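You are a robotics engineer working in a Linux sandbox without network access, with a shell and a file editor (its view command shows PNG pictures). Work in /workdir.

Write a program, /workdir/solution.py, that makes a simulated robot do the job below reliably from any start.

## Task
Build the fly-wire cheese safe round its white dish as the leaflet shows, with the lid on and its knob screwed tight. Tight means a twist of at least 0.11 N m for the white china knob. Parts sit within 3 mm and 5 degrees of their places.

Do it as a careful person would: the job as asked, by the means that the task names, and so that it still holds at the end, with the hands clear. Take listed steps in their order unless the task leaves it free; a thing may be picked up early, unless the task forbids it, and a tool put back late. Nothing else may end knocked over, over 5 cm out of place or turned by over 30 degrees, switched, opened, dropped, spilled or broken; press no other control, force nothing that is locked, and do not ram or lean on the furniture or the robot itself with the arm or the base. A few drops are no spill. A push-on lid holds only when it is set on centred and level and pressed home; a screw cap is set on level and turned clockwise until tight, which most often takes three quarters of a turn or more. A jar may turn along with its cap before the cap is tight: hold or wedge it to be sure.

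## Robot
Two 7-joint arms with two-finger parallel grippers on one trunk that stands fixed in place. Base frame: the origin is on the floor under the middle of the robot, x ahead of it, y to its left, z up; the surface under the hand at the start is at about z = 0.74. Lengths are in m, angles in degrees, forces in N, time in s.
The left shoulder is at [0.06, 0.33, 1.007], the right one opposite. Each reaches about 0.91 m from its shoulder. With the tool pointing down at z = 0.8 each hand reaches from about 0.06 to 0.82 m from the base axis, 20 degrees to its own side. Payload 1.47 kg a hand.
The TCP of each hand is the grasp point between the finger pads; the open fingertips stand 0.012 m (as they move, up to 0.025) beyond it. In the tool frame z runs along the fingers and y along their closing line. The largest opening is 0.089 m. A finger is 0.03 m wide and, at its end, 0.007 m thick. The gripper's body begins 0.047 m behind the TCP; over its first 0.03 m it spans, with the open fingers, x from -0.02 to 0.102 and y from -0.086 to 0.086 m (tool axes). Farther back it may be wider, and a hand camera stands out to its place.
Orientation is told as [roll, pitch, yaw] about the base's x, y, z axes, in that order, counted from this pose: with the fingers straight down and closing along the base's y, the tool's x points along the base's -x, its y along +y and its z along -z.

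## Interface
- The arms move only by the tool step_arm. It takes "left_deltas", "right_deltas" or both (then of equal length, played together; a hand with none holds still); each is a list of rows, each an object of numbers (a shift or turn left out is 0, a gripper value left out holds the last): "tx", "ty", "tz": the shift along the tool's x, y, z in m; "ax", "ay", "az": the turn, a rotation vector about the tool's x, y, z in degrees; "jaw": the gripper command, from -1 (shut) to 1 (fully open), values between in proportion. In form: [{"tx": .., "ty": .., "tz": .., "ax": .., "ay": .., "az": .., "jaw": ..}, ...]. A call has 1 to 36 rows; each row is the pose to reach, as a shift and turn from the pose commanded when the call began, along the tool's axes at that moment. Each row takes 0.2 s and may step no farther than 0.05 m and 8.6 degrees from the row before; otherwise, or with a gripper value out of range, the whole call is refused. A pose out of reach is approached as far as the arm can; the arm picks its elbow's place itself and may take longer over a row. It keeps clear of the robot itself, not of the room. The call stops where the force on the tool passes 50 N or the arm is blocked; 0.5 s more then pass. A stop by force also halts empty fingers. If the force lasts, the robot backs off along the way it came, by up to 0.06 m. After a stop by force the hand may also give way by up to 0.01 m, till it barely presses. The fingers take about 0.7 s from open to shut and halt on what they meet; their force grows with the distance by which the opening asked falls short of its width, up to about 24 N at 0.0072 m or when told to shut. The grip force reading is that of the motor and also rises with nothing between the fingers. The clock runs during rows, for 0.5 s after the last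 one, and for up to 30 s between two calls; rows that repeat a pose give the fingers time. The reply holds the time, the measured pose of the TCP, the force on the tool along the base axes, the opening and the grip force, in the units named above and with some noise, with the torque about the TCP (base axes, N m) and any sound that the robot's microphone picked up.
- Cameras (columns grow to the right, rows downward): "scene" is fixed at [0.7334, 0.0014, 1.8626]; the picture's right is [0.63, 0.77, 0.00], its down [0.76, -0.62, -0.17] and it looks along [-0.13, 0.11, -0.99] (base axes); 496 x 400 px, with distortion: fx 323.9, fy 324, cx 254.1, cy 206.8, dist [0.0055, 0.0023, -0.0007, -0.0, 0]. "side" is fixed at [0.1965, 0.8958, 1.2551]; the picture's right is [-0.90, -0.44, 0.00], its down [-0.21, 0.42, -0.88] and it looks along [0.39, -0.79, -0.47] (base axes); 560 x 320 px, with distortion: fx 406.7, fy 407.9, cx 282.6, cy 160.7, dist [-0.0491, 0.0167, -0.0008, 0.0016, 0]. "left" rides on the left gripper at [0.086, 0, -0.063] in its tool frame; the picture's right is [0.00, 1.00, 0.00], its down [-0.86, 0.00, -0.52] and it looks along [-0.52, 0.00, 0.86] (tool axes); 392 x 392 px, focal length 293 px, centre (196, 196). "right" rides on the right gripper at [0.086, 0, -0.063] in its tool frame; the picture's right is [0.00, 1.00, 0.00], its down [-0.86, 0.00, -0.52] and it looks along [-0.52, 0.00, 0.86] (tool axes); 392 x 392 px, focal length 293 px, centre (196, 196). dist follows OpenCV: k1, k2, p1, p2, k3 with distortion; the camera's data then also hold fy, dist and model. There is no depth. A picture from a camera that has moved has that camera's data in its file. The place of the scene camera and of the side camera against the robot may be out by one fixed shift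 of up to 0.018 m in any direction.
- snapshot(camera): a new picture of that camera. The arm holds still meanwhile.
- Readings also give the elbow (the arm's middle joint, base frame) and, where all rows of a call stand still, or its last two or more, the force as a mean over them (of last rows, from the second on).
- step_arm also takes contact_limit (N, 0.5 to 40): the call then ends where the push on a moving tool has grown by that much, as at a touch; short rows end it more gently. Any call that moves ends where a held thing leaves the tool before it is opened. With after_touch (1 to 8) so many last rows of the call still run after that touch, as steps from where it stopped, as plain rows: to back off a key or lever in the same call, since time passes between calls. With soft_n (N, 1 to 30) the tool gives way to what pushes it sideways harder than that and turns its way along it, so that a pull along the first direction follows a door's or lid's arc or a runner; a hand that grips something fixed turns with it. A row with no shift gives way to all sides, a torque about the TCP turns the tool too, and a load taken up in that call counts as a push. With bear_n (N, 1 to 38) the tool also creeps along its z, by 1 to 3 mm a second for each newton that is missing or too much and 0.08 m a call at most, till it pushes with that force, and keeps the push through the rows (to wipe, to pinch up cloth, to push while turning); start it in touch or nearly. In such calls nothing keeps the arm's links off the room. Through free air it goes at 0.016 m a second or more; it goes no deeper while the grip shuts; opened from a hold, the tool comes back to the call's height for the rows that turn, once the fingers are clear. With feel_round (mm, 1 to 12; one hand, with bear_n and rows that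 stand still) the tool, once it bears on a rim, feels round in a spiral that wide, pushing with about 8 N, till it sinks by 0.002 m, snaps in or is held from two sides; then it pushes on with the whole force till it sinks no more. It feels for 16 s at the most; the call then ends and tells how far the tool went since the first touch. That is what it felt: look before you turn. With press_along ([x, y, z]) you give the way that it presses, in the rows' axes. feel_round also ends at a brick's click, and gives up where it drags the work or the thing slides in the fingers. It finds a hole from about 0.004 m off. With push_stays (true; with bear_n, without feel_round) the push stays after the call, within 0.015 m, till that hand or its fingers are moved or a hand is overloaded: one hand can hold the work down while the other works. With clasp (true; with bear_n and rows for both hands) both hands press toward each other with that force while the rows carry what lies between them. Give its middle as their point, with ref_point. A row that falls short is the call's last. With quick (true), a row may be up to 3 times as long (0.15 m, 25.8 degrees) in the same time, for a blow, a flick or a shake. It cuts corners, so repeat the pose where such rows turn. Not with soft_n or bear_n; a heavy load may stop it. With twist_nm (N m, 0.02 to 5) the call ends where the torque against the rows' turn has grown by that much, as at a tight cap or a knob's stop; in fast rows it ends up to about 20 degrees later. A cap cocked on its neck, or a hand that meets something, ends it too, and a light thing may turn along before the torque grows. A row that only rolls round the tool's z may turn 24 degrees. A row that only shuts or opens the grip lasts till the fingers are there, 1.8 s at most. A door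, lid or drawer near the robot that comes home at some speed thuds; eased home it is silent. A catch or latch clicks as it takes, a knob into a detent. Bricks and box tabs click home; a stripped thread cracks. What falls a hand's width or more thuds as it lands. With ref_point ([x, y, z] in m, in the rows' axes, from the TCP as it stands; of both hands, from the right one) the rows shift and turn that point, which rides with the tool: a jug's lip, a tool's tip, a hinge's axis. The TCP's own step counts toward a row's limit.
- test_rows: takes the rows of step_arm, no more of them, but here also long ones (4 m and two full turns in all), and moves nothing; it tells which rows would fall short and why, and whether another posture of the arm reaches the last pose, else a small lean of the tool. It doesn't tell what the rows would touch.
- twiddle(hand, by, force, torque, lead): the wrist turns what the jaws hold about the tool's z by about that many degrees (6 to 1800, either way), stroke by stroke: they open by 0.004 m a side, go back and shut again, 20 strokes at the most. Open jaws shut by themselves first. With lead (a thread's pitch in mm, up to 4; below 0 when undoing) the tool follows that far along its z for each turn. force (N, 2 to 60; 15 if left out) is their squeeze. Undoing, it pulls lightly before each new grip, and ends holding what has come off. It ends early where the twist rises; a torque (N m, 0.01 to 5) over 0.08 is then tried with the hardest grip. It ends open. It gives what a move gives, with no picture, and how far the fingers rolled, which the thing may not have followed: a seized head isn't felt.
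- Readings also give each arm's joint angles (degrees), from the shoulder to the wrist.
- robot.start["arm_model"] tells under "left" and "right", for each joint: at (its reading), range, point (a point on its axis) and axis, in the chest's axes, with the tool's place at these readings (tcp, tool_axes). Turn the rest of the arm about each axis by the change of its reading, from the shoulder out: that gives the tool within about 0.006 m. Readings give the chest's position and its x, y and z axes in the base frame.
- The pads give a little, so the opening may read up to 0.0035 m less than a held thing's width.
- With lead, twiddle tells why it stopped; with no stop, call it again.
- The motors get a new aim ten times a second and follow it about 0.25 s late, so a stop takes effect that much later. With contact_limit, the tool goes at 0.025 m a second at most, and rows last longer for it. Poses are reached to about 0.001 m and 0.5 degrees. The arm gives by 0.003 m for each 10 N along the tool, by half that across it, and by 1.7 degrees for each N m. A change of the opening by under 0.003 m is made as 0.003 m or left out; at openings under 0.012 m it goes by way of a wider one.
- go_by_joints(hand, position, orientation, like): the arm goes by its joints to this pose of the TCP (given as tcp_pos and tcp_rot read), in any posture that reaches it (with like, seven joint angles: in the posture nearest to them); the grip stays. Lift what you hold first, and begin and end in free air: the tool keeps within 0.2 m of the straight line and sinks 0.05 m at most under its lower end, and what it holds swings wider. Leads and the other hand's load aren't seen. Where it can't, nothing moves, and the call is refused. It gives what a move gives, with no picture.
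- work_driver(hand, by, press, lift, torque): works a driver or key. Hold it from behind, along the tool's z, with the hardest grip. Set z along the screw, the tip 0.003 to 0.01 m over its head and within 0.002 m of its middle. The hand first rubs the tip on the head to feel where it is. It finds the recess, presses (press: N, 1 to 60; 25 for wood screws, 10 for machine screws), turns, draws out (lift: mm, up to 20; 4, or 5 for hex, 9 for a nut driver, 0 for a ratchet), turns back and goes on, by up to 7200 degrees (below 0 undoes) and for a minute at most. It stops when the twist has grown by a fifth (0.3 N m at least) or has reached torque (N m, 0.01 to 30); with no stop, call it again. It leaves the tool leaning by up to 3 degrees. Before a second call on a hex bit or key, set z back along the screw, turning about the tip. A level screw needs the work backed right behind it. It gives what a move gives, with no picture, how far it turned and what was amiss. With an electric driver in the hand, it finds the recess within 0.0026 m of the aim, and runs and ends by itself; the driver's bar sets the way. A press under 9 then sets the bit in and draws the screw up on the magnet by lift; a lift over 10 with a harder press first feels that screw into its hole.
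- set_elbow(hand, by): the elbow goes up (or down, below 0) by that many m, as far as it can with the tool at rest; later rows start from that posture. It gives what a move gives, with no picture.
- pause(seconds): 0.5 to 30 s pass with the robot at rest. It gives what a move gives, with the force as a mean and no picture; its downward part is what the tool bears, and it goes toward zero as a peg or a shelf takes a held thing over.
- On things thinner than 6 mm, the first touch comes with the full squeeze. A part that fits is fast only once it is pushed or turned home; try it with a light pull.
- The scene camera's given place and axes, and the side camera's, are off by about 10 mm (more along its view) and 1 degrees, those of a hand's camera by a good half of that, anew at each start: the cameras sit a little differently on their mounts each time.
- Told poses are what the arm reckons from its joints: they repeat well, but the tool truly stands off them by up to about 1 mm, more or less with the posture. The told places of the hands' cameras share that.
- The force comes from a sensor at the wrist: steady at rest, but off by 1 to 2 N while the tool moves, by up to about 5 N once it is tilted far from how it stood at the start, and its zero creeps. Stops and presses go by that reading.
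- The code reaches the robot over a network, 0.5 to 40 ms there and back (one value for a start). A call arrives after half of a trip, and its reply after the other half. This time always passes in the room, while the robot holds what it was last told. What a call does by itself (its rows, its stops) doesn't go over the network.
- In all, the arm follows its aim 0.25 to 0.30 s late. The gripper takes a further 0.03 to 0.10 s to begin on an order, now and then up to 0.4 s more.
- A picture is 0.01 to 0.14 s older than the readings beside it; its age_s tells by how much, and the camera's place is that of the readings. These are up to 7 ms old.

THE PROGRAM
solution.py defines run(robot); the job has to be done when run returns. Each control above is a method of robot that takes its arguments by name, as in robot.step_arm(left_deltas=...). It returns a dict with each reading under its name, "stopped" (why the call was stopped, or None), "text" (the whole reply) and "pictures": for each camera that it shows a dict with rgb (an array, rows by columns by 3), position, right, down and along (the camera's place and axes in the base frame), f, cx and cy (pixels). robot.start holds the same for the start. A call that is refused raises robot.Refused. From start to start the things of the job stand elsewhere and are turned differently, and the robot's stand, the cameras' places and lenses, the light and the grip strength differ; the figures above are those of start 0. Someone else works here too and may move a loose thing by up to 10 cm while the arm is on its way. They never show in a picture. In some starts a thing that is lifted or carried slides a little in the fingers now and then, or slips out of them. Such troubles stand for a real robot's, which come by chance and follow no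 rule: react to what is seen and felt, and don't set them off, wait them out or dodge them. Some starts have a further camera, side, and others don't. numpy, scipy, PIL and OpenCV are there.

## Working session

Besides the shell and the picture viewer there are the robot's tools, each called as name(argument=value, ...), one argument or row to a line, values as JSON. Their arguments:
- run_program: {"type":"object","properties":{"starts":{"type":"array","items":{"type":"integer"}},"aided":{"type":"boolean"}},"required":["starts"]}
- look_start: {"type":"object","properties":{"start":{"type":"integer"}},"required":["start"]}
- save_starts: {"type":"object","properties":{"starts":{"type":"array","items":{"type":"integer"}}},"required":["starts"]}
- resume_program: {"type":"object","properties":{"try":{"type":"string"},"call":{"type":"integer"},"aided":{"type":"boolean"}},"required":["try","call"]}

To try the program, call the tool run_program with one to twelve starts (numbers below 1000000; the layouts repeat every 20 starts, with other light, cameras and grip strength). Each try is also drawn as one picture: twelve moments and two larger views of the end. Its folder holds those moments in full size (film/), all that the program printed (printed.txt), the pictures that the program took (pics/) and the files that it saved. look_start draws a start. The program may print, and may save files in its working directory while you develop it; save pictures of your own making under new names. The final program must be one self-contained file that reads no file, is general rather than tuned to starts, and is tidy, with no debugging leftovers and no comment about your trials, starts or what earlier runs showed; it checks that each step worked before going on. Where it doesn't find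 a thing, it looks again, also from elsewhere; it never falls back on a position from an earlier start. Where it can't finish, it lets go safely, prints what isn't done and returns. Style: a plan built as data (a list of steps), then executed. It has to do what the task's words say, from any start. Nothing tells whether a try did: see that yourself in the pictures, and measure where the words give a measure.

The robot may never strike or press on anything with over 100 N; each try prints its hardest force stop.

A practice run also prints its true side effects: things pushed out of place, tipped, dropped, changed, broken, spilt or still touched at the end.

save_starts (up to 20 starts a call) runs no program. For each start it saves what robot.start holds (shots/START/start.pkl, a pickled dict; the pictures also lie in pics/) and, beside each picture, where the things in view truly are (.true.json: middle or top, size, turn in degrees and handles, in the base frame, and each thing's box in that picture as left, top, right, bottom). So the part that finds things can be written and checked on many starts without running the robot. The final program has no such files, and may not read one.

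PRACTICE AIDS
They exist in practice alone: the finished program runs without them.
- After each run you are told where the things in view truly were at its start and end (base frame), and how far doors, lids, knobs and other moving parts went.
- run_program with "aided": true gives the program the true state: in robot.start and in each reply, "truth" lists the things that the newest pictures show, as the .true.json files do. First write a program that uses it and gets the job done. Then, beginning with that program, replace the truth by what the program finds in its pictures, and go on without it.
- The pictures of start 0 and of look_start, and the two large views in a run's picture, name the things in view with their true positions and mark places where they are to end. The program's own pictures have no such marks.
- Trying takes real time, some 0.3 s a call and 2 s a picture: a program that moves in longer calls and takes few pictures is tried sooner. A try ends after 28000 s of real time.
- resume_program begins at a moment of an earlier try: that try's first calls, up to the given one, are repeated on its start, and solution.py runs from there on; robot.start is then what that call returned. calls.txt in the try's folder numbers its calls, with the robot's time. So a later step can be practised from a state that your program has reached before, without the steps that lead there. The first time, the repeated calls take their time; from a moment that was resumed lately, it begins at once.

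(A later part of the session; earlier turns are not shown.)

View /workdir/runs/026_start92/film.png

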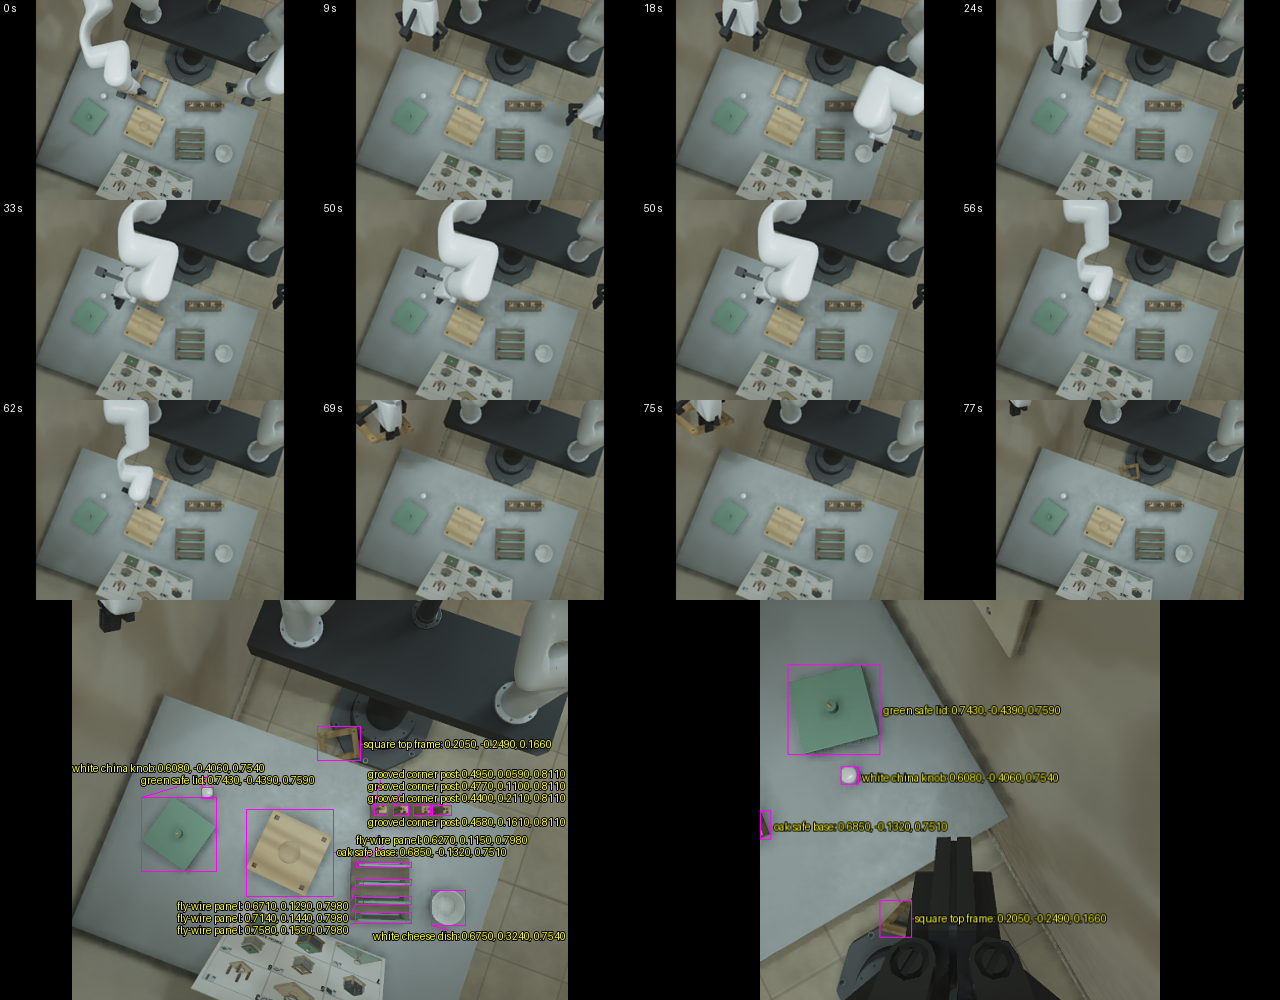

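```bash
cd /workdir && sed -n '/== put the dish/,/== stand post 1/p' runs/026_start93/log.txt | grep -vE " (base|frame|lid|knob|post_rack|panel_rack) [01]\." | grep -v "dish@hand" | cut -c1-170 | head -60; echo; sed -n '/== put the dish/,/RAISED/p' runs/026_start79/log.txt | cut -c1-170; echo;  sed -n '/== set the base/,/RAISED/p' runs/026_start98/log.txt | cut -c1-170
```

```text
91 == put the dish into the recess
99    p11 dish 0.93/67 [1.2 0.5 0. ]
99    p11 dish 0.93/67 [1.2 0.5 0. ]
99    p11 dish 0.91/66 [1.2 0.5 0. ]
104   take dish left tilt 20 w=6.7 at [619.7 388.7] q=[  8.  33.  -3. 105. -25.  47.  24.]
106   measure_in_hand dish True p12 [ -3.3 -36.7  54.3 165.   -2.4   0.2]
115   measure_in_hand dish True p13 [ -3.6 -36.8  54.5 165.   -2.6   0.3]
115    p13 base/base 0.96/98 [-0.  0.]
118   measure_in_hand dish True p14 [ -3.7 -36.9  54.5 165.   -2.6   0.3]
118    p14 base/base 0.95/86 [-0.1  0.1]
121    stop l stopped in row 5 (left hand): the force on the tool changed by as much [524.9 -91.6 803.5] F [ 0.1 -0.3  0.4]
122    stop l stopped in row 3 (left hand): the force on the tool changed by as much [524.7 -91.7 803.4] F [-0.4  0.2  0.6]
122   lower above 4.5 err [0.6 0.2 4.5 0.3 0.1 0. ] F [-0.4  0.2  0.6]
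125   measure_in_hand dish True p15 [ -3.8 -37.   54.5 165.3  -2.7   0.3]
125    p15 base/base 0.97/98 [ 0. -0.]
128   measure_in_hand dish True p16 [ -3.7 -36.9  54.4 165.1  -2.6   0.3]
128    p16 base/base 0.97/85 [-0.  -0.2]
131    stop l stopped in row 5 (left hand): the force on the tool changed by as much [524.  -91.2 803.6] F [ 0.4 -0.1  0.1]
132    stop l stopped in row 3 (left hand): the force on the tool changed by as much [524.  -91.4 803.5] F [0.2 0.1 0.5]
132   lower above 4.1 err [-0.1 -0.7  4.1 -0.3 -0.1  0. ] F [0.2 0.1 0.5]
135   measure_in_hand dish True p17 [ -3.7 -37.   54.3 165.2  -2.6   0.2]
135    p17 base/base 0.97/100 [0. 0.]
139   measure_in_hand dish True p18 [ -3.5 -37.   54.2 165.2  -2.5   0.1]
139    p18 base/base 0.96/86 [ 0.3 -0.2]
142    stop l stopped in row 4 (left hand): the force on the tool changed by as much [524.6 -90.7 803.6] F [ 0.4 -0.4  0.3]
143    stop l stopped in row 3 (left hand): the force on the tool changed by as much [524.4 -90.8 803.6] F [-0.2  0.   0.5]
143   lower above 4.7 err [-0.6  0.   4.7  0.2  0.1 -0. ] F [-0.2  0.   0.5]
146   measure_in_hand dish True p19 [ -3.6 -37.   54.3 165.2  -2.6   0.2]
146    p19 base/base 0.97/98 [-0.  0.]
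150   measure_in_hand dish True p20 [ -3.6 -37.   54.4 165.3  -2.6   0.1]
150    p20 base/base 0.94/85 [ 0.  -0.1]
150    p20 base/base 0.94/85 [ 0.  -0.1]
153    stop l stopped in row 5 (left hand): the force on the tool changed by as much [525.1 -91.4 803.6] F [-0.4  0.2  0.7]
154    stop l stopped in row 3 (left hand): the force on the tool changed by as much [524.3 -91.  803.4] F [ 0.2 -0.6  0.8]
154   lower above 4.2 err [-0.1 -0.1  4.2  0.  -0.4  0. ] F [ 0.2 -0.6  0.8]
155   insert RAISED Trouble('the dish does not go into its seat')
165   measure_in_hand dish True p21 [ -3.3 -36.9  54.2 165.3  -2.5  -0.1]
168    stop l stopped in row 11 (left hand): the force on the tool changed by as muc [664.2 379.4 782. ] F [ 0.  -0.2 -0.2]
168   lower above -1.2 err [ 0.5 -0.7 -1.2 -0.1 -0.3 -0.2] F [ 0.  -0.2 -0.2]
202    p22 dish 0.85/131 [ 4.1 -2.4  0. ]
202    p22 dish 0.86/131 [ 4.1 -2.4  0. ]
202    p22 dish 0.86/131 [ 4.2 -2.4  0. ]
202   survey 
202 == put the dish into the recess
215    p28 dish 0.90/67 [-0.1 -1.7  0. ]
215    p28 dish 0.90/67 [-0.1 -1.7  0. ]
215    p28 dish 0.90/67 [-0.1 -1.7  0. ]
220   take dish left tilt 20 w=7.3 at [618.2 381.2] q=[-16.  47.   2.  78.  14.  70. -51.]
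223   measure_in_hand dish True p29 [ -0.8  35.   51.7 -86.3 148.7  19. ]
230   measure_in_hand dish True p30 [ -1.2  35.2  52.2 -86.4 148.5  18.6]
230    p30 base/base 0.91/85 [-0. -0.]
230    p30 base/base 0.88/86 [-0. -0.]
234   measure_in_hand dish True p31 [ -1.1  35.2  52.1 -86.4 148.5  18.7]
234    p31 base/base 0.90/51 [-0.1  0.1]
234    p31 base/base 0.90/51 [-0.1  0.1]
237    stop l stopped in row 7 (left hand): the force on the tool changed by as much [592.8 -25.9 797.8] F [0.1 0.  0.7]
237   lower above 0.1 err [ 0.  -0.2  0.1  0.3 -0.1  0.1] F [0.1 0.  0.7]
240   insert 
241    p32 dish 0.91/65 [ 0.2 -0.3 -0.5  0.  -0.   0.1]
241    p32 dish 0.91/65 [ 0.2 -0.3 -0.5  0.  -0.   0.1]

33 == put the dish into the recess
54    p7 dish 0.87/64 [0.8 0.2 0. ]
54    p7 dish 0.87/64 [0.8 0.2 0. ]
54    p7 dish 0.87/64 [0.8 0.2 0. ]
62   take RAISED Trouble('the dish was not gripped')
90 == put the dish into the recess
102    p14 dish 0.82/66 [ 0.6 -0.3  0. ]
102    p14 dish 0.82/66 [ 0.6 -0.3  0. ]
102    p14 dish 0.82/66 [ 0.6 -0.3  0. ]
108   take dish left tilt 20 w=7.1 at [800.1 493. ] q=[-19.  54.   0.  71.  21.  43.  27.]
110    p15 dish@hand 0.39/54 [-0.5  0.6  0.4  0.1 -1.  -0.1]
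110    p15 dish@hand 0.88/52 [ 0.2 -1.2  0.9 -0.3 -0.3 -3.8]
110    p15 dish@hand 0.90/52 [ 0.2 -1.2  0.9 -0.3 -0.3 -3.8]
110    p15 dish@hand 0.94/52 [ 0.2  0.4 -4.8 -0.2 -0.3 -3.9]
110    p15 dish@hand 0.46/55 [-0.5  2.4 -5.8  1.1  2.8 -2.8]
110    p15 dish@hand 0.34/54 [-2.8  1.8 -3.2  1.6 -1.1 -0.6]
110   measure_in_hand dish True p15 [   0.2   33.9   53.5 -143.7  -82.7  -12.3]
121    p16 base 0.96/123 [-0.3 -0.3 -0. ]
121    p16 dish@hand 0.78/51 [ 0.1  0.  -0.   0.   0.2 -0.4]
121    p16 dish@hand 0.78/51 [ 0.1  0.  -0.  -0.   0.2 -0.4]
121    p16 dish@hand 0.78/51 [ 0.1  0.  -0.   0.   0.2 -0.5]
121    p16 dish@hand 0.76/51 [ 0.1  1.6 -5.7  0.1  0.2 -0.6]
121    p16 dish@hand 0.55/50 [-0.7  0.5 -5.   0.6  0.3 -5.8]
121    p16 dish@hand 0.49/51 [-2.6  1.8 -3.8  1.7 -0.1 -8.3]
121   measure_in_hand dish True p16 [   0.4   34.1   53.2 -144.   -82.8  -11.7]
121    p16 base/base 0.96/123 [ 0. -0.]
125    p17 dish@hand 0.76/51 [ 0.  -0.1 -0.1 -0.  -0.  -0.1]
125    p17 dish@hand 0.78/51 [ 0.  -0.  -0.1 -0.  -0.1 -0.1]
125    p17 dish@hand 0.78/51 [ 0.  -0.1 -0.1 -0.  -0.1 -0.1]
125    p17 dish@hand 0.76/51 [ 0.   1.5 -5.9  0.  -0.  -0.1]
125    p17 dish@hand 0.62/53 [-0.9  2.  -2.1 -0.  -3.5 -4.7]
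125    p17 dish@hand 0.31/45 [-1.9  1.3 -5.6  1.5  0.5 -0.8]
125   measure_in_hand dish True p17 [   0.4   34.1   53.1 -144.1  -82.8  -11.8]
125    p17 base/base 0.85/85 [ 0.2 -0.3]
125    p17 base/base 0.85/85 [ 0.2 -0.3]
128    stop l stopped in row 7 (left hand): the force on the tool changed by as much [493.9  14.  797.6] F [ 0.3  0.  -0.1]
128   lower above -0.3 err [-0.3  0.5 -0.3  0.  -0.1  0. ] F [ 0.3  0.  -0.1]
131   insert 
132    p18 base 0.82/231 [-0.1  0.2  0. ]
132    p18 base 0.82/231 [-0.1  0.2  0. ]
132    p18 base 0.82/231 [-0.1  0.2  0. ]
132    p18 dish 0.88/65 [-0.2  0.5 -0.5  0.  -0.1 -0.1]
132    p18 dish 0.88/65 [-0.2  0.5 -0.5  0.  -0.1 -0. ]
132    p18 dish 0.88/65 [-0.2  0.6 -0.4  0.  -0.  -0. ]
132   check_seated 
132 == stand post 1 in the base
140    p19 post_rack 0.94/407 [ 0.   0.1 -0. ]
140    p19 post_rack 0.94/407 [ 0.   0.1 -0. ]
140    p19 post_rack 0.94/407 [ 0.   0.1 -0. ]
145   take post left tilt 0 w=20.0 at [397.6 362.8] q=[ -7. -16.   2. 152.   1.  44.  96.]
148    p20 post@hand 0.86/81 [-0.7 -0.   0.4 -0.   0.4 -0.1]
148    p20 post@hand 0.86/81 [-0.7 -0.   0.4 -0.   0.4 -0.1]
148    p20 post@hand 0.92/81 [-1.5  0.1  1.2 -0.1  0.6 -0. ]
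148    p20 post@hand 0.86/81 [-0.8 -0.  -5.5 -0.   0.4 -0.1]
148    p20 post@hand 0.53/84 [-0.2 -0.  -0.3 -0.  -1.1 -0.1]
148    p20 post@hand 0.50/87 [ 0.1  0.   0.4  0.  -2.6 -0. ]
148    p20 post@hand 0.49/87 [-0.   0.  -5.3  0.  -2.5 -0. ]
148    p20 post@hand 0.46/86 [-0.2 -0.   2.2  0.  -0.7 -0.1]
148   measure_in_hand post True p20 [  -0.4    0.1  100.9   -0.2 -179.3    0.1]
155    p21 base 0.94/217 [ 0.1 -0.1 -0.1]
155    p21 base 0.94/217 [ 0.1 -0.1 -0.1]
155    p21 base 0.94/217 [ 0.1 -0.1 -0.1]
155    p21 post@hand 0.51/80 [-0.3  0.  -0.6  0.   0.9 -0.2]
155    p21 post@hand 0.88/82 [ 0.4  0.   3.7  0.  -0.5 -0.2]
155    p21 post@hand 0.87/82 [ 0.8  0.   3.4  0.1 -0.6 -0.2]
155    p21 post@hand 0.88/82 [ 0.3  0.  -2.1  0.  -0.5 -0.1]
155    p21 post@hand 0.55/83 [ 0.  -0.  -2.8  0.  -1.4 -0.2]
155    p21 post@hand 0.45/88 [ 0.1  0.   5.4  0.  -0.9 -0.1]
155    p21 post@hand 0.43/88 [ 0.   0.  -0.5  0.  -0.8 -0.1]
155    p21 post@hand 0.49/98 [-0.1  0.1  1.6 -0.   0.4 -0.1]
155   measure_in_hand post True p21 [  -0.7    0.4  104.6   -0.1 -179.8    0.3]
155    p21 base/base 0.96/162 [-0.  0.]
159    p22 post@hand 0.85/82 [ 0.2  0.  -0.2  0.  -0.   0. ]
159    p22 post@hand 0.84/82 [ 0.2  0.  -0.2  0.  -0.   0. ]
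159    p22 post@hand 0.85/82 [ 0.4  0.  -0.4  0.2 -0.1  0.1]
159    p22 post@hand 0.84/82 [ 0.1  0.  -6.1  0.  -0.   0. ]
159    p22 post@hand 0.45/80 [-0.  0.  0. -0.  0.  0.]
159    p22 post@hand 0.53/82 [ 0.1  0.1  1.7 -0.  -1.6 -0.1]
159    p22 post@hand 0.52/82 [ 0.   0.  -4.  -0.  -1.5 -0.1]
159    p22 post@hand 0.42/84 [-0.   0.  -2.4 -0.  -0.7 -0. ]
159   measure_in_hand post True p22 [  -0.6    0.4  104.4   -0.1 -179.8    0.3]
159    p22 base/base 0.99/117 [ 0.2 -0.2]
163    stop l stopped in row 4 (left hand): the force on the tool changed by as much [541.1 -18.2 865.6] F [-0.1  0.4  0.3]
163   lower above -0.8 err [ 0.7  0.3 -0.8 -0.  -0.1  0.1] F [-0.1  0.4  0.3]
166   insert 
167    p23 base 0.94/368 [-0.  -0.2  0. ]
167    p23 base 0.94/368 [-0.  -0.2  0. ]
167    p23 base 0.93/368 [-0.  -0.2  0. ]
167    p23 post 0.91/90 [ 0.3  0.1 -1.1 -0.4  0.3  0.1]
167    p23 post 0.91/90 [ 0.3  0.1 -1.1 -0.4  0.3  0.1]
167    p23 post 0.91/90 [ 1.2  0.1 -1.8 -0.7  0.1  0.1]
167   check_seated 
167 == stand post 2 in the base
175    p24 post_rack 0.94/330 [0.3 0.1 0.1]
175    p24 post_rack 0.94/330 [0.3 0.1 0.1]
175    p24 post_rack 0.94/330 [0.3 0.1 0.1]
182    p25 post_rack 0.94/249 [ 0.3  0.2 -0.1]
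182    p25 post_rack 0.94/249 [ 0.3  0.2 -0.1]
182    p25 post_rack 0.94/249 [ 0.3  0.2 -0.1]
187   take post left tilt 0 w=20.0 at [409.5 309.5] q=[  6. -14.  -2. 150.  -1.  43. -74.]
190    p26 post@hand 0.98/81 [-0.4 -0.1 -0.2  0.   0.  -0.3]
190   measure_in_hand post True p26 [   0.     0.4  100.1  127.1 -127.1    0.3]
196    p27 base 0.97/308 [0.1 0.8 0. ]
196    p27 post@hand 0.96/81 [-0.5 -0.   0.4 -0.1  0.2  0.1]
196   measure_in_hand post True p27 [  -0.2    0.1  100.5  127.1 -127.2   -0. ]
196    p27 base/base 1.00/163 [0. 0.]
200    p28 post@hand 0.92/81 [-0.2 -0.   0.1 -0.1  0.  -0. ]
200    p28 post@hand 0.92/81 [-0.2 -0.   0.1 -0.1  0.  -0. ]
200    p28 post@hand 0.92/81 [-0.3 -0.   0.3 -0.3  0.1 -0.1]
200    p28 post@hand 0.92/81 [-0.2 -0.  -5.8 -0.1  0.1 -0. ]
200    p28 post@hand 0.46/78 [ 0.1  0.  -0.   0.  -3.   0.3]
200    p28 post@hand 0.53/81 [ 0.  -0.   0.7 -0.  -1.6  0.1]
200    p28 post@hand 0.53/81 [-0.1 -0.  -5.  -0.  -1.5  0.1]
200    p28 post@hand 0.42/70 [-0.  -0.1  2.1 -0.  -0.4 -0.1]
200   measure_in_hand post True p28 [  -0.3    0.1  100.7  127.  -127.2   -0.1]
200    p28 base/base 0.98/122 [ 0.2 -0.1]
202    stop l stopped in row 5 (left hand): the force on the tool changed by as much [544.7 126.9 876.8] F [ 0.   0.  -0.2]
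205    stop l stopped in row 4 (left hand): the force on the tool changed by as much [544.5 126.9 862.2] F [0.3 0.4 0.4]
205   lower above -0.5 err [-0.1  0.3 -0.5 -0.2 -0.   0. ] F [0.3 0.4 0.4]
208   insert 
209    p29 base 0.95/493 [-0.3  0.1 -0. ]
209    p29 post 0.97/90 [ 0.1  0.1 -1.1  0.1 -0.1 -0.3]
209   check_seated 
209 == stand post 3 in the base
217    p30 post_rack 0.91/291 [ 0.  -0.2 -0. ]
217    p30 post_rack 0.91/291 [ 0.  -0.2 -0. ]
217    p30 post_rack 0.91/291 [ 0.  -0.2 -0. ]
222   take post left tilt 0 w=20.0 at [420.8 256.6] q=[ 12. -10.  -1. 147.  -0.  43. -66.]
225    p31 post@hand 0.93/95 [-0.5 -0.   0.1  0.1  0.1 -0.1]
225    p31 post@hand 0.92/95 [-0.5 -0.   0.1  0.1  0.1 -0.1]
225    p31 post@hand 0.92/95 [-0.9 -0.   0.5  0.3  0.3 -0.1]
225    p31 post@hand 0.92/95 [-0.6 -0.  -5.9  0.   0.1 -0.1]
225    p31 post@hand 0.65/98 [ 0.1  0.1  6.2  0.  -1.3 -0. ]
225    p31 post@hand 0.63/104 [ 0.2  0.   0.6  0.1 -2.2 -0.1]
225    p31 post@hand 0.62/105 [ 0.1  0.  -5.1  0.1 -2.1 -0.1]
225    p31 post@hand 0.60/92 [-0.   0.1  0.7  0.  -0.9 -0. ]
225   measure_in_hand post True p31 [ -0.2   0.2 100.5 179.9   0.1  -0. ]
232    p32 base 0.96/137 [ 0.5 -0.3 -0.1]
232    p32 post@hand 0.88/95 [ 0.1  0.  -0.2  0.1 -0.   0.1]
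232    p32 post@hand 0.88/95 [ 0.1  0.  -0.2  0.1 -0.   0.1]
232    p32 post@hand 0.85/93 [ 0.2  0.  -0.3  0.3 -0.1  0.1]
232    p32 post@hand 0.87/95 [-0.   0.  -6.   0.1  0.   0.1]
232    p32 post@hand 0.62/98 [ 0.   0.1 -6.2  0.  -1.2  0.1]
232    p32 post@hand 0.54/105 [ 0.2  0.   0.6  0.  -1.   0.1]
232    p32 post@hand 0.55/105 [ 0.1  0.  -5.2  0.  -0.9  0.1]
232    p32 post@hand 0.49/107 [ 0.   0.   1.4 -0.   0.3  0.1]
232   measure_in_hand post True p32 [ -0.1   0.  100.3 180.    0.2   0. ]
232    p32 base/base 0.99/94 [-0.   0.3]
235    p33 post@hand 0.88/96 [-0.1  0.   0.1  0.   0.   0. ]
235    p33 post@hand 0.88/96 [-0.1  0.   0.1  0.   0.   0. ]
235    p33 post@hand 0.88/95 [-0.2  0.   0.2  0.1  0.1  0. ]
235    p33 post@hand 0.88/96 [-0.2  0.  -5.8  0.   0.   0. ]
235    p33 post@hand 0.66/92 [-0.   0.  -6.   0.  -1.4 -0. ]
235    p33 post@hand 0.62/98 [ 0.1  0.   0.8  0.  -1.1  0. ]
235    p33 post@hand 0.63/98 [ 0.   0.  -5.   0.  -1.1  0. ]
235    p33 post@hand 0.58/92 [ 0.1  0.   3.   0.  -0.6  0. ]
235   measure_in_hand post True p33 [ -0.2   0.  100.4 180.    0.2  -0. ]
235    p33 base/base 1.00/74 [-0.2 -0.2]
240    stop l stopped in row 4 (left hand): the force on the tool changed by as much [398.2 -14.8 862.5] F [-0.3  0.3 -0.5]
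240   lower above 0.1 err [ 0.  -0.1  0.1  0.1  0.2 -0.1] F [-0.3  0.3 -0.5]
242   insert 
244    p34 base 0.96/264 [ 0.3 -0.2 -0.1]
244    p34 post 0.94/133 [ 0.2 -0.1  0.2  0.4 -0.  -0. ]
244    p34 post 0.95/133 [ 0.2 -0.1  0.2  0.4 -0.  -0. ]
244    p34 post 0.94/133 [ 0.2 -0.1  0.3  0.6 -0.  -0. ]
244   check_seated 
244 == stand post 4 in the base
252    p35 post_rack 0.92/172 [-1.1 -1.1  0.1]
252    p35 post_rack 0.92/172 [-1.1 -1.1  0.1]
252    p35 post_rack 0.92/172 [-1.1 -1.1  0.1]
258    p36 post_rack 0.97/192 [ 0.1  0.  -0. ]
263   take post right tilt 0 w=20.0 at [431.1 204.6] q=[56. 42. -1. 75.  1. 64. 42.]
266    p37 post@hand 0.94/89 [ 0.   0.   0.  -0.1  0.1  0. ]
266    p37 post@hand 0.94/89 [ 0.   0.   0.  -0.1  0.1  0. ]
266    p37 post@hand 0.94/89 [ 0.1  0.1 -0.  -0.3  0.1  0. ]
266    p37 post@hand 0.94/89 [-0.1  0.  -5.9 -0.1  0.1  0. ]
266    p37 post@hand 0.65/90 [-0.2 -0.  -7.3 -0.1 -1.   0. ]
266    p37 post@hand 0.51/96 [ 0.1 -0.  -1.4 -0.1 -2.3  0. ]
266    p37 post@hand 0.51/96 [-0.1  0.   2.6 -0.1  0.2  0. ]
266    p37 post@hand 0.54/99 [-0.1  0.1  0.8 -0.1 -0.6  0. ]
266   measure_in_hand post True p37 [   0.4   -0.    99.7   -0.1 -179.8   -0. ]
270    p38 base 0.95/372 [-1.   0.7  0.1]
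270    p38 base 0.95/372 [-1.   0.7  0.1]
270    p38 base 0.95/372 [-1.   0.7  0.1]
270    p38 post@hand 0.95/89 [-0.2 -0.   0.1 -0.1  0.1 -0. ]
270    p38 post@hand 0.95/89 [-0.2 -0.   0.1 -0.1  0.1 -0. ]
270    p38 post@hand 0.95/89 [-0.4 -0.   0.2 -0.2  0.2 -0.1]
270    p38 post@hand 0.95/89 [-0.3 -0.  -5.8 -0.1  0.1 -0. ]
270    p38 post@hand 0.64/91 [-0.1 -0.  -7.  -0.1 -1.2  0. ]
270    p38 post@hand 0.51/96 [ 0.2 -0.  -1.7 -0.1 -2.4 -0. ]
270    p38 post@hand 0.51/97 [-0.   0.1  5.9 -0.1  0.6 -0. ]
270    p38 post@hand 0.51/98 [-0.2  0.1  0.4 -0.1  0.5 -0. ]
270   measure_in_hand post True p38 [   0.3    0.    99.8   -0.2 -179.7    0. ]
< truncated lines 255-1004 >
... 0.31/120 [-0.1 -2.5 -0.  -0.3 -0.1]
521   measure_in_hand panel True p64 [  -7.7    0.4  101.8   -0.3 -179.8    0.2]
521    p64 base/post 0.87/134 [-0.4 -0.2]
521    p64 base/post 0.87/134 [-0.4 -0.2]
525    p65 panel@hand 0.68/123 [-0.   0.1  0.   0.1 -0. ]
525    p65 panel@hand 0.72/126 [ 0.1  1.3 -0.1  1.2  0.2]
525    p65 panel@hand 0.74/131 [ 0.3  1.3 -0.5  1.2  0.2]
525    p65 panel@hand 0.73/103 [ 0.  -4.1 -0.1  2.   0.4]
525    p65 panel@hand 0.56/92 [-0.1 -6.3 -0.2  1.7  0.2]
525    p65 panel@hand 0.38/101 [-0.1  3.6 -0.2  1.8  0.1]
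525    p65 panel@hand 0.39/112 [-0.1  3.5 -0.1  2.   0.2]
525    p65 panel@hand 0.39/111 [-0.1  0.  -0.1  2.1  0.2]
525   measure_in_hand panel True p65 [  -5.9    0.1  103.1   -0.4 -178.7   -0.2]
525    p65 base/post 0.92/110 [0. 0.]
525    p65 base/post 0.92/110 [0. 0.]
534    stop l stopped in row 26 (left hand): the force on the tool changed by as muc [ 486.3 -142.   864. ] F [0.1 0.  0.7]
534   lower above 0.0 err [-0.4 -0.3  0.   0.1 -0.1  0.1] F [0.1 0.  0.7]
537   insert 
538    p66 base 0.79/619 [ 0.2 -0.  -0.1]
538    p66 base 0.79/619 [ 0.2 -0.  -0.1]
538    p66 base 0.79/619 [ 0.2 -0.  -0.1]
538    p66 panel 0.86/92 [-0.4  0.1  0.2  0.1 -0.2 -0.1]
538    p66 panel 0.87/91 [-0.4  0.1  0.2  0.1 -0.2 -0.1]
538    p66 panel 0.89/79 [-0.4 -0.   0.2  0.1 -0.2 -0.2]
538   check_seated 
538 == slide panel 4 into the grooves
546    p67 panel_rack 0.73/248 [ 0.1 -0.4 -0.3]
546    p67 panel_rack 0.73/248 [ 0.1 -0.4 -0.3]
546    p67 panel_rack 0.73/248 [ 0.1 -0.4 -0.3]
550   take panel left tilt 8 w=5.7 at [746.  246.3] q=[ 4. 51. -1. 61. 10. 67. 94.]
553    p68 panel@hand 0.64/123 [ 0.1 -0.4  0.1  0.2 -0.1]
553    p68 panel@hand 0.64/123 [ 0.1 -0.4  0.1  0.2 -0.1]
553    p68 panel@hand 0.68/134 [ 0.4  2.8 -0.4  3.7  0.4]
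553    p68 panel@hand 0.63/127 [ 0.1 -3.6 -0.1  3.5  0.3]
553    p68 panel@hand 0.48/149 [-0.1 -1.2 -0.1  2.2  0.1]
553    p68 panel@hand 0.47/157 [-0.1 -2.5 -0.   1.5  0. ]
553    p68 panel@hand 0.44/156 [-0.1 -4.1 -0.   0.9  0. ]
553    p68 panel@hand 0.30/128 [-0.1  5.6 -0.1  3.4  0.1]
553   measure_in_hand panel True p68 [  -0.     0.2  102.5    0.1 -171.6    0.2]
572    p69 base 0.84/603 [-0.3  0.2  0.1]
572    p69 base 0.84/603 [-0.3  0.2  0.1]
572    p69 base 0.84/603 [-0.3  0.2  0.1]
572    p69 panel@hand 0.74/121 [ 0.  -0.1 -0.1 -0.1  0.1]
572    p69 panel@hand 0.74/121 [ 0.  -0.1 -0.1 -0.1  0.1]
572    p69 panel@hand 0.73/122 [ 0.1 -0.1 -0.1 -0.1  0.2]
572    p69 panel@hand 0.74/121 [ 0.  -6.1 -0.1 -0.1  0.1]
572    p69 panel@hand 0.49/142 [-0.2 -0.5 -0.2  2.5  0.2]
572    p69 panel@hand 0.53/156 [-0.1  0.5 -0.1  1.5  0.2]
572    p69 panel@hand 0.56/156 [-0.1 -5.3 -0.1  1.4  0.2]
572    p69 panel@hand 0.39/132 [-0.1 -7.5 -0.1  1.3  0.2]
572   measure_in_hand panel True p69 [  -0.3    0.1  102.4   -0.  -171.8   -0.1]
572    p69 base/post 0.83/123 [ 0.3 -0. ]
572    p69 base/post 0.83/123 [ 0.3 -0. ]
576    p70 panel@hand 0.71/122 [ 0.   0.  -0.   0.1  0. ]
576    p70 panel@hand 0.75/122 [ 0.   1.5 -0.1  1.7  0.2]
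576    p70 panel@hand 0.75/124 [ 0.2  1.5 -0.3  1.7  0.2]
576    p70 panel@hand 0.75/123 [ 0.  -4.7 -0.1  1.6  0.2]
576    p70 panel@hand 0.43/120 [-0.1  0.5 -0.1  2.1  0.1]
576    p70 panel@hand 0.45/124 [-0.1  0.2 -0.1  2.1  0.2]
576    p70 panel@hand 0.44/123 [-0.  -4.9 -0.1  1.5  0.2]
576    p70 panel@hand 0.39/121 [ 0.  -6.7 -0.1  1.2  0.1]
576   measure_in_hand panel True p70 [   2.6   -0.2  103.8   -0.2 -170.1   -0.3]
576    p70 base/post 0.74/99 [-0.   0.1]
576    p70 base/post 0.74/99 [-0.   0.1]
585    stop l stopped in row 26 (left hand): the force on the tool changed by as muc [538.  -58.2 863.9] F [-0.2 -0.5  1. ]
585   lower above 0.4 err [ 0.8 -0.6  0.4 -0.1 -0.2  0.1] F [-0.2 -0.5  1. ]
588   insert 
589    p71 base 0.73/644 [ 0.1 -0.1  0. ]
589    p71 base 0.73/643 [ 0.1 -0.1  0. ]
589    p71 base 0.73/644 [ 0.1 -0.1  0. ]
589    p71 panel 0.83/72 [ 0.2 -0.   0.5  0.2  0.   0.1]
589    p71 panel 0.82/71 [ 0.2 -0.   0.5  0.2  0.   0.1]
589    p71 panel 0.91/108 [ 2.5  0.   5.4  0.1 -2.2  0.3]
595    p72 base 0.79/681 [ 0.1 -0.2 -0. ]
595    p72 base 0.79/681 [ 0.1 -0.2 -0. ]
595    p72 base 0.79/681 [ 0.1 -0.2 -0. ]
595    p72 panel 0.90/105 [ 0.   0.   0.8  0.1  0.2 -0.1]
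595    p72 panel 0.90/105 [ 0.   0.   0.9  0.1  0.2 -0.1]
595    p72 panel 0.94/104 [-0.2 -2.3  3.1 -0.2  0.7 -1.9]
599    p73 base 0.83/580 [-0.1 -0.1 -0.1]
599    p73 base 0.83/580 [-0.1 -0.1 -0.1]
599    p73 base 0.83/580 [-0.1 -0.1 -0.1]
599    p73 panel 0.93/136 [-0.   0.4  0.7 -0.1  0.2 -0. ]
599    p73 panel 0.94/136 [-0.   0.3  0.6 -0.1  0.2 -0. ]
599    p73 panel 0.93/136 [-0.3  0.4  0.7 -0.2  0.4 -0. ]
599   check_seated 
599 == set the top frame on the pegs
608    p74 frame 0.95/134 [ 0.6 -0.2 -0. ]
608    p74 frame 0.95/134 [ 0.6 -0.2 -0. ]
608    p74 frame 0.95/134 [ 0.6 -0.2 -0. ]
613   take frame right tilt 0 w=24.9 at [ 592.3 -341.8] q=[-1. 40. -1. 94.  1. 46. 98.]
615    p75 frame@hand 0.90/60 [ 0.2  0.  -0.5  0.  -0.   0.4]
615    p75 frame@hand 0.90/60 [ 0.2  0.  -0.5  0.  -0.   0.4]
615    p75 frame@hand 0.93/60 [ 0.1 -0.1 -0.6  0.  -0.   1.3]
615    p75 frame@hand 0.90/60 [ 0.3  0.  -6.5  0.  -0.   0.4]
615    p75 frame@hand 0.57/81 [-0.3 -0.5 -7.6  0.5  3.   1. ]
615    p75 frame@hand 0.21/88 [ 0.4 -0.6 -3.8  0.8 -1.1  1.5]
615   measure_in_hand frame True p75 [   0.5   72.4   27.3 -127.1  127.     0.4]
620    p76 base 0.89/402 [-0.6 -0.4  0.2]
620    p76 base 0.89/402 [-0.6 -0.4  0.2]
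620    p76 base 0.89/402 [-0.6 -0.4  0.2]
620    p76 frame@hand 0.92/60 [ 0.  -0.  -0.1  0.  -0.   0.1]
620    p76 frame@hand 0.92/60 [ 0.  -0.  -0.1 -0.  -0.   0.1]
620    p76 frame@hand 0.92/60 [-0.  -0.  -0.1  0.  -0.   0.3]
620    p76 frame@hand 0.93/60 [ 0.   0.  -6.1 -0.  -0.   0.1]
620    p76 frame@hand 0.93/60 [  0.    0.1 -12.   -0.    0.    0. ]
620    p76 frame@hand 0.18/84 [ 0.  -0.5 -5.1  0.6 -0.3  1.1]
620   measure_in_hand frame True p76 [   0.5   72.4   27.3 -127.   126.9    0.5]
620    p76 base/post 0.87/179 [-0. -0.]
620    p76 base/post 0.88/179 [-0. -0.]
624    p77 frame@hand 0.93/60 [-0.  -0.   0.1 -0.   0.1  0.3]
624    p77 frame@hand 0.93/60 [-0.  -0.   0.1 -0.   0.1  0.3]
624    p77 frame@hand 0.93/60 [-0.1 -0.1  0.  -0.   0.1  0.9]
624    p77 frame@hand 0.93/60 [-0.   0.1 -5.9 -0.   0.1  0.3]
624    p77 frame@hand 0.58/78 [-0.5 -0.4 -7.7  0.3  2.6  0.6]
624    p77 frame@hand 0.23/85 [ 0.7 -0.2 -2.3  0.9 -2.7  0.6]
624   measure_in_hand frame True p77 [   0.5   72.4   27.9 -126.8  126.8    1. ]
624    p77 base/post 0.84/24 [-0.2  0.7]
624    p77 base/post 0.84/24 [-0.2  0.7]
629    stop r stopped in row 3 (right hand): the force on the tool changed by as muc [ 629.3 -124.1  894.5] F [0.8 0.  1.1]
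629   lower above 0.3 err [ 0.6  0.   0.3  0.1 -0.4 -0.1] F [0.8 0.  1.1]
632   insert 
633    p78 base 0.86/302 [ 0.4 -0.2  0.1]
633    p78 base 0.87/302 [ 0.4 -0.2  0.1]
633    p78 base 0.87/302 [ 0.4 -0.2  0.1]
633    p78 frame 0.95/134 [ 0.1  0.1  0.5 -0.2 -0.  -0.1]
633   check_seated 
633 == put the lid on
638    p79 lid 0.65/136 [-0.1  0.7  0.8]
638    p79 lid 0.90/139 [-0.9  2.1  0.1]
638    p79 lid 0.91/139 [-0.9  2.1  0.1]
643   take lid right tilt 20 w=23.7 at [ 818.5 -400.1] q=[ -8.  61.  -1.  59.  18.  46. 130.]
646    p80 lid@hand 0.83/56 [ 0.3  0.1 -0.2 -0.1 -0.6 -0.2]
646    p80 lid@hand 0.81/54 [ 1.9  0.1 -0.6 -0.1 -0.6 -0.1]
646    p80 lid@hand 0.82/55 [ 1.2  0.1 -0.4 -0.1 -0.6 -0.2]
646    p80 lid@hand 0.81/54 [ 2.   0.1 -6.6 -0.  -0.7 -0.1]
646    p80 lid@hand 0.33/79 [-1.1 -0.1  7.6 -0.   0.4  0.1]
646    p80 lid@hand 0.30/80 [-1.1 -0.   1.9 -0.   0.2  0. ]
646   measure_in_hand lid True p80 [  8.6   0.2  44.3 145.7 -84.2 -24.8]
649    p81 base 0.83/24 [ 1.  -1.5 -0.9]
649    p81 base 0.83/24 [ 0.9 -1.5 -0.9]
649    p81 base 0.83/24 [ 1.2 -1.6 -1.1]
649    p81 lid@hand 0.73/56 [-0.3 -0.1 -0.3 -0.1  0.6 -0. ]
649    p81 lid@hand 0.83/54 [ 1.  -0.  -0.6  0.   0.5  0. ]
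649    p81 lid@hand 0.89/53 [ 1.6  0.3 -0.7  0.1  0.5  0.1]
649    p81 lid@hand 0.89/54 [ 1.6  0.2 -6.7  0.1  0.5  0.1]
649    p81 lid@hand 0.31/75 [-1.2 -0.1  5.7  0.1  1.5 -0.6]
649    p81 lid@hand 0.31/81 [-0.9 -0.1  2.1  0.   0.1  0.2]
649   measure_in_hand lid True p81 [ 10.    0.4  43.  145.6 -84.  -25.5]
649    p81 base/frame 0.87/23 [-0. -0.]
649    p81 base/frame 0.87/23 [-0. -0.]
654    p82 lid@hand 0.91/54 [ 0.  -0.   0.1 -0.   0.  -0. ]
654    p82 lid@hand 0.91/54 [ 0.  -0.   0.1 -0.   0.  -0. ]
654    p82 lid@hand 0.91/53 [ 0.  -0.   0.1 -0.   0.  -0. ]
654    p82 lid@hand 0.91/54 [ 0.  -0.  -5.9 -0.  -0.  -0. ]
654    p82 lid@hand 0.14/62 [ 0.1 -0.   2.2  1.2 -0.1  0. ]
654    p82 lid@hand 0.15/54 [0.1 0.  1.6 0.5 0.8 0. ]
654   measure_in_hand lid True p82 [ 10.1   0.4  43.  145.6 -84.  -25.5]
654    p82 base/frame 0.00/0 [0. 0.]
654    p82 base/frame 0.00/0 [0. 0.]
657    stop r stopped in row 4 (right hand): the force on the tool changed by as muc [ 560.6 -134.2  924.6] F [ 0.1  0.1 -1.1]
659    stop r stopped in row 5 (right hand): the force on the tool changed by as muc [ 560.6 -134.4  917.8] F [0.  0.4 0.7]
659   lower above -0.1 err [-0.3  0.2 -0.1  0.1  0.1 -0.1] F [0.  0.4 0.7]
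662   insert 
662    p83 base 0.86/260 [-0.3  0.8  0.5]
662    p83 base 0.86/260 [-0.3  0.8  0.5]
662    p83 base 0.86/260 [-0.3  0.8  0.5]
662    p83 lid 0.98/134 [-0.  -0.1  0.4 -0.4 -0.1 -0.2]
662   check_seated 
662 == set the knob on its stud
670    p84 knob 0.90/83 [-0.1 -0.5 -0. ]
670    p84 knob 0.90/83 [-0.1 -0.5 -0. ]
670    p84 knob 0.90/83 [-0.1 -0.5 -0. ]
675   take knob right tilt 20 w=31.5 at [ 568.4 -471. ] q=[ -9.  37.  -1.  97. -14.  62. -32.]
677    p85 knob@hand 0.53/82 [-0.3  0.  -0.1 -0.1 -0.6]
677    p85 knob@hand 0.64/84 [-0.3  0.1 -0.3  1.6 -0. ]
677    p85 knob@hand 0.60/80 [ 0.1 -0.1 -0.3 -0.8 -1.6]
677    p85 knob@hand 0.59/82 [-0.3  0.  -6.2  0.1 -0.4]
677    p85 knob@hand 0.36/78 [-0.1 -0.2 -0.  -2.9  3.6]
677    p85 knob@hand 0.34/81 [-1.1  0.1 -5.1 -1.6 -2. ]
677   measure_in_hand knob True p85 [   8.8    0.1   31.3 -165.7  -44.4   31.5]
680    p86 knob@hand 0.64/84 [ 0.  -0.  -0.1  0.5  0.2]
680    p86 knob@hand 0.64/84 [ 0.1  0.  -0.1 -0.  -1. ]
680    p86 knob@hand 0.66/82 [ 0.4 -0.1 -0.1 -1.  -1.9]
680    p86 knob@hand 0.61/82 [ 0.1  0.  -5.9 -0.8  0.6]
680    p86 knob@hand 0.26/82 [ 1.3 -0.1 -0.9 -2.4  2.3]
680    p86 knob@hand 0.40/80 [-0.5  0.1 -5.1 -2.3 -2.1]
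680   measure_in_hand knob True p86 [   9.    -0.    31.1 -165.3  -44.2   32.2]
683    stop r stopped in row 10 (right hand): the force on the tool changed by as mu [ 571.2 -447.1  772.8] F [ 0.7 -0.4  0.5]
683   lower above 0.6 err [ 0.1 -0.2  0.6  0.   0.3  0.1] F [ 0.7 -0.4  0.5]
690    p87 knob 0.86/58 [-0.3 -0.2 -0. ]
690    p87 knob 0.86/58 [-0.3 -0.2 -0. ]
690    p87 knob 0.86/58 [-0.3 -0.2 -0. ]
694   take knob right tilt 0 w=30.9 at [ 567.8 -448.8] q=[-12.  27.  -2. 117.   1.  36. -14.]
697    p88 knob@hand 0.75/61 [ 0.   0.1 -0.6  0.7 -0.3]
697    p88 knob@hand 0.75/60 [ 0.   0.1 -0.6  0.7 -0.4]
697    p88 knob@hand 0.74/60 [ 0.1  0.1 -0.6  0.8 -0.5]
697    p88 knob@hand 0.76/62 [-0.6  0.  -6.   0.8  0.9]
697    p88 knob@hand 0.22/61 [-1.1  0.1 -1.6  0.  -1.8]
697    p88 knob@hand 0.28/59 [ 0.4  0.   2.4  1.4 -0.1]
697   measure_in_hand knob True p88 [  0.5   0.2  28.6 179.7   0.   -1.1]
701    p89 base 0.84/215 [ 0.4  0.  -0. ]
701    p89 base 0.84/215 [ 0.4  0.  -0. ]
701    p89 base 0.84/215 [ 0.4  0.  -0. ]
701    p89 knob@hand 0.80/60 [ 0.1 -0.  -0.2 -0.1  0.1]
701    p89 knob@hand 0.82/60 [ 0.1 -0.  -0.2 -0.1  0.1]
701    p89 knob@hand 0.79/60 [ 0.2 -0.  -0.2 -0.   0.2]
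701    p89 knob@hand 0.80/60 [ 0.1 -0.  -6.1 -0.1  0.2]
701    p89 knob@hand 0.28/57 [ 0.8  0.   6.9  2.4 -0.6]
701    p89 knob@hand 0.30/57 [ 0.9  0.   1.3  1.1 -1.1]
701   measure_in_hand knob True p89 [  0.6   0.1  28.5 179.8   0.   -1. ]
701    p89 base/lid 0.99/135 [ 0. -0.]
705    p90 knob@hand 0.83/60 [ 0.1 -0.  -0.  -0.   0.6]
705    p90 knob@hand 0.83/60 [ 0.1 -0.  -0.  -0.   0.7]
705    p90 knob@hand 0.85/60 [ 0.1 -0.  -0.  -0.   0.7]
705    p90 knob@hand 0.83/60 [ 0.  -0.  -6.  -0.   0.6]
705    p90 knob@hand 0.23/54 [1.  0.  4.2 1.2 0.2]
705    p90 knob@hand 0.32/60 [ 0.7  0.   4.1  1.4 -1. ]
705   measure_in_hand knob True p90 [   0.6   -0.1   28.4 -179.6    0.     1. ]
705    p90 base/lid 0.97/112 [-0.   0.1]
708    stop r stopped in row 5 (right hand): the force on the tool changed by as muc [ 558.1 -129.3  940.1] F [ 0.7 -0.4  0.4]
709    stop r stopped in row 5 (right hand): the force on the tool changed by as muc [ 557.8 -129.2  936.2] F [-0.3 -0.2  0.5]
709   lower above 0.5 err [ 0.4  0.3  0.5  0.2  0.1 -0.3] F [-0.3 -0.2  0.5]
712   insert 
713    p91 base 0.82/322 [0.1 0.  0.3]
713    p91 base 0.84/326 [-0.4  0.   0.2]
713    p91 base 0.88/329 [-0.4  0.   0.3]
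713    p91 knob 0.95/60 [ 0.2 -0.1  0.3  0.   0.1 -0.1]
713   check_seated 
713 == screw the knob tight
719    p92 base 0.81/326 [ 0.1  0.2 -0. ]
719    p92 base 0.81/326 [ 0.1  0.2 -0. ]
719    p92 base 0.81/326 [ 0.1  0.2 -0. ]
725   take knob right tilt 0 w=31.5 at [ 557.5 -129.2] q=[  18.   14.    4.  104.   -1.   62. -129.]
726    roll 90 False wrist -40 z 936.2 w 31.5 F [-0.8 -0.9  4.8] T [1. 9. 3.]
731    roll 170 True wrist 126 z 935.8 w 31.5 F [-1.3 -0.3  4.4] T [3. 9. 2.]
735    roll -256 True wrist -125 z 934.2 w 42.0 F [ 0.4 -0.2  0.9] T [6. 7. 0.]
744    roll 259 True wrist 124 z 934.0 w 31.5 F [-0.2 -0.7  1.4] T [5. 6. 2.]
748    roll -254 True wrist -125 z 933.6 w 42.0 F [ 0.4 -0.1  0.4] T [4. 7. 0.]
756    roll 259 True wrist 125 z 933.2 w 31.5 F [1.  0.5 0.4] T [ 5. 10.  0.]
760    roll -255 True wrist -124 z 932.5 w 42.0 F [ 0.5 -0.2  0.1] T [6. 9. 0.]
769    roll 259 True wrist 125 z 932.1 w 31.5 F [-0.2 -0.2  0.7] T [8. 2. 2.]
774    roll -255 True wrist -125 z 931.8 w 41.7 F [ 0.3 -0.3  0.4] T [6. 8. 0.]
782    roll 259 True wrist 125 z 931.0 w 31.2 F [-0.2 -0.6  0.7] T [5. 3. 1.]
786    roll -255 True wrist -125 z 931.1 w 41.7 F [ 0.5 -0.7  0.5] T [12. 11.  0.]
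796    roll 259 True wrist 124 z 930.6 w 31.5 F [0.3 0.2 0.4] T [6. 9. 0.]
800    roll -254 True wrist -124 z 930.6 w 41.7 F [ 0.3 -0.4  0.6] T [8. 7. 0.]
808    roll 259 True wrist 125 z 930.1 w 31.5 F [ 0.4 -0.5  0.7] T [10. 11.  0.]
812    roll -255 True wrist -125 z 929.7 w 42.0 F [ 0.1 -0.7  0.1] T [11.  4.  0.]
820    roll 259 True wrist 124 z 929.6 w 31.2 F [ 0.2 -0.3  0.2] T [ 8.  9. -1.]
824    roll -254 True wrist -125 z 929.7 w 42.0 F [ 0.2 -0.4  0.4] T [7. 6. 0.]
828    stop r stopped in row 8 (right hand): the torque grew by the amount asked; th [ 556.9 -130.1  929.4] F [ 0.3 -0.2  0.7]
828    roll 259 False wrist -62 z 929.4 w 31.5 F [ 0.3 -0.2  0.7] T [ 3.  8. -8.]
843   tighten True wrist -41 T [ 4. 10. 18.]
847    p93 base 0.85/314 [-1.   0.1 -0.9]
847    p93 base 0.85/314 [-1.   0.1 -0.9]
847    p93 base 0.84/314 [-1.   0.1 -0.9]
847    p93 knob 0.96/57 [-0.1 -0.2  0.  -0.   0.1 -0.1]
847   check_seated 
847 == take the hands clear
```

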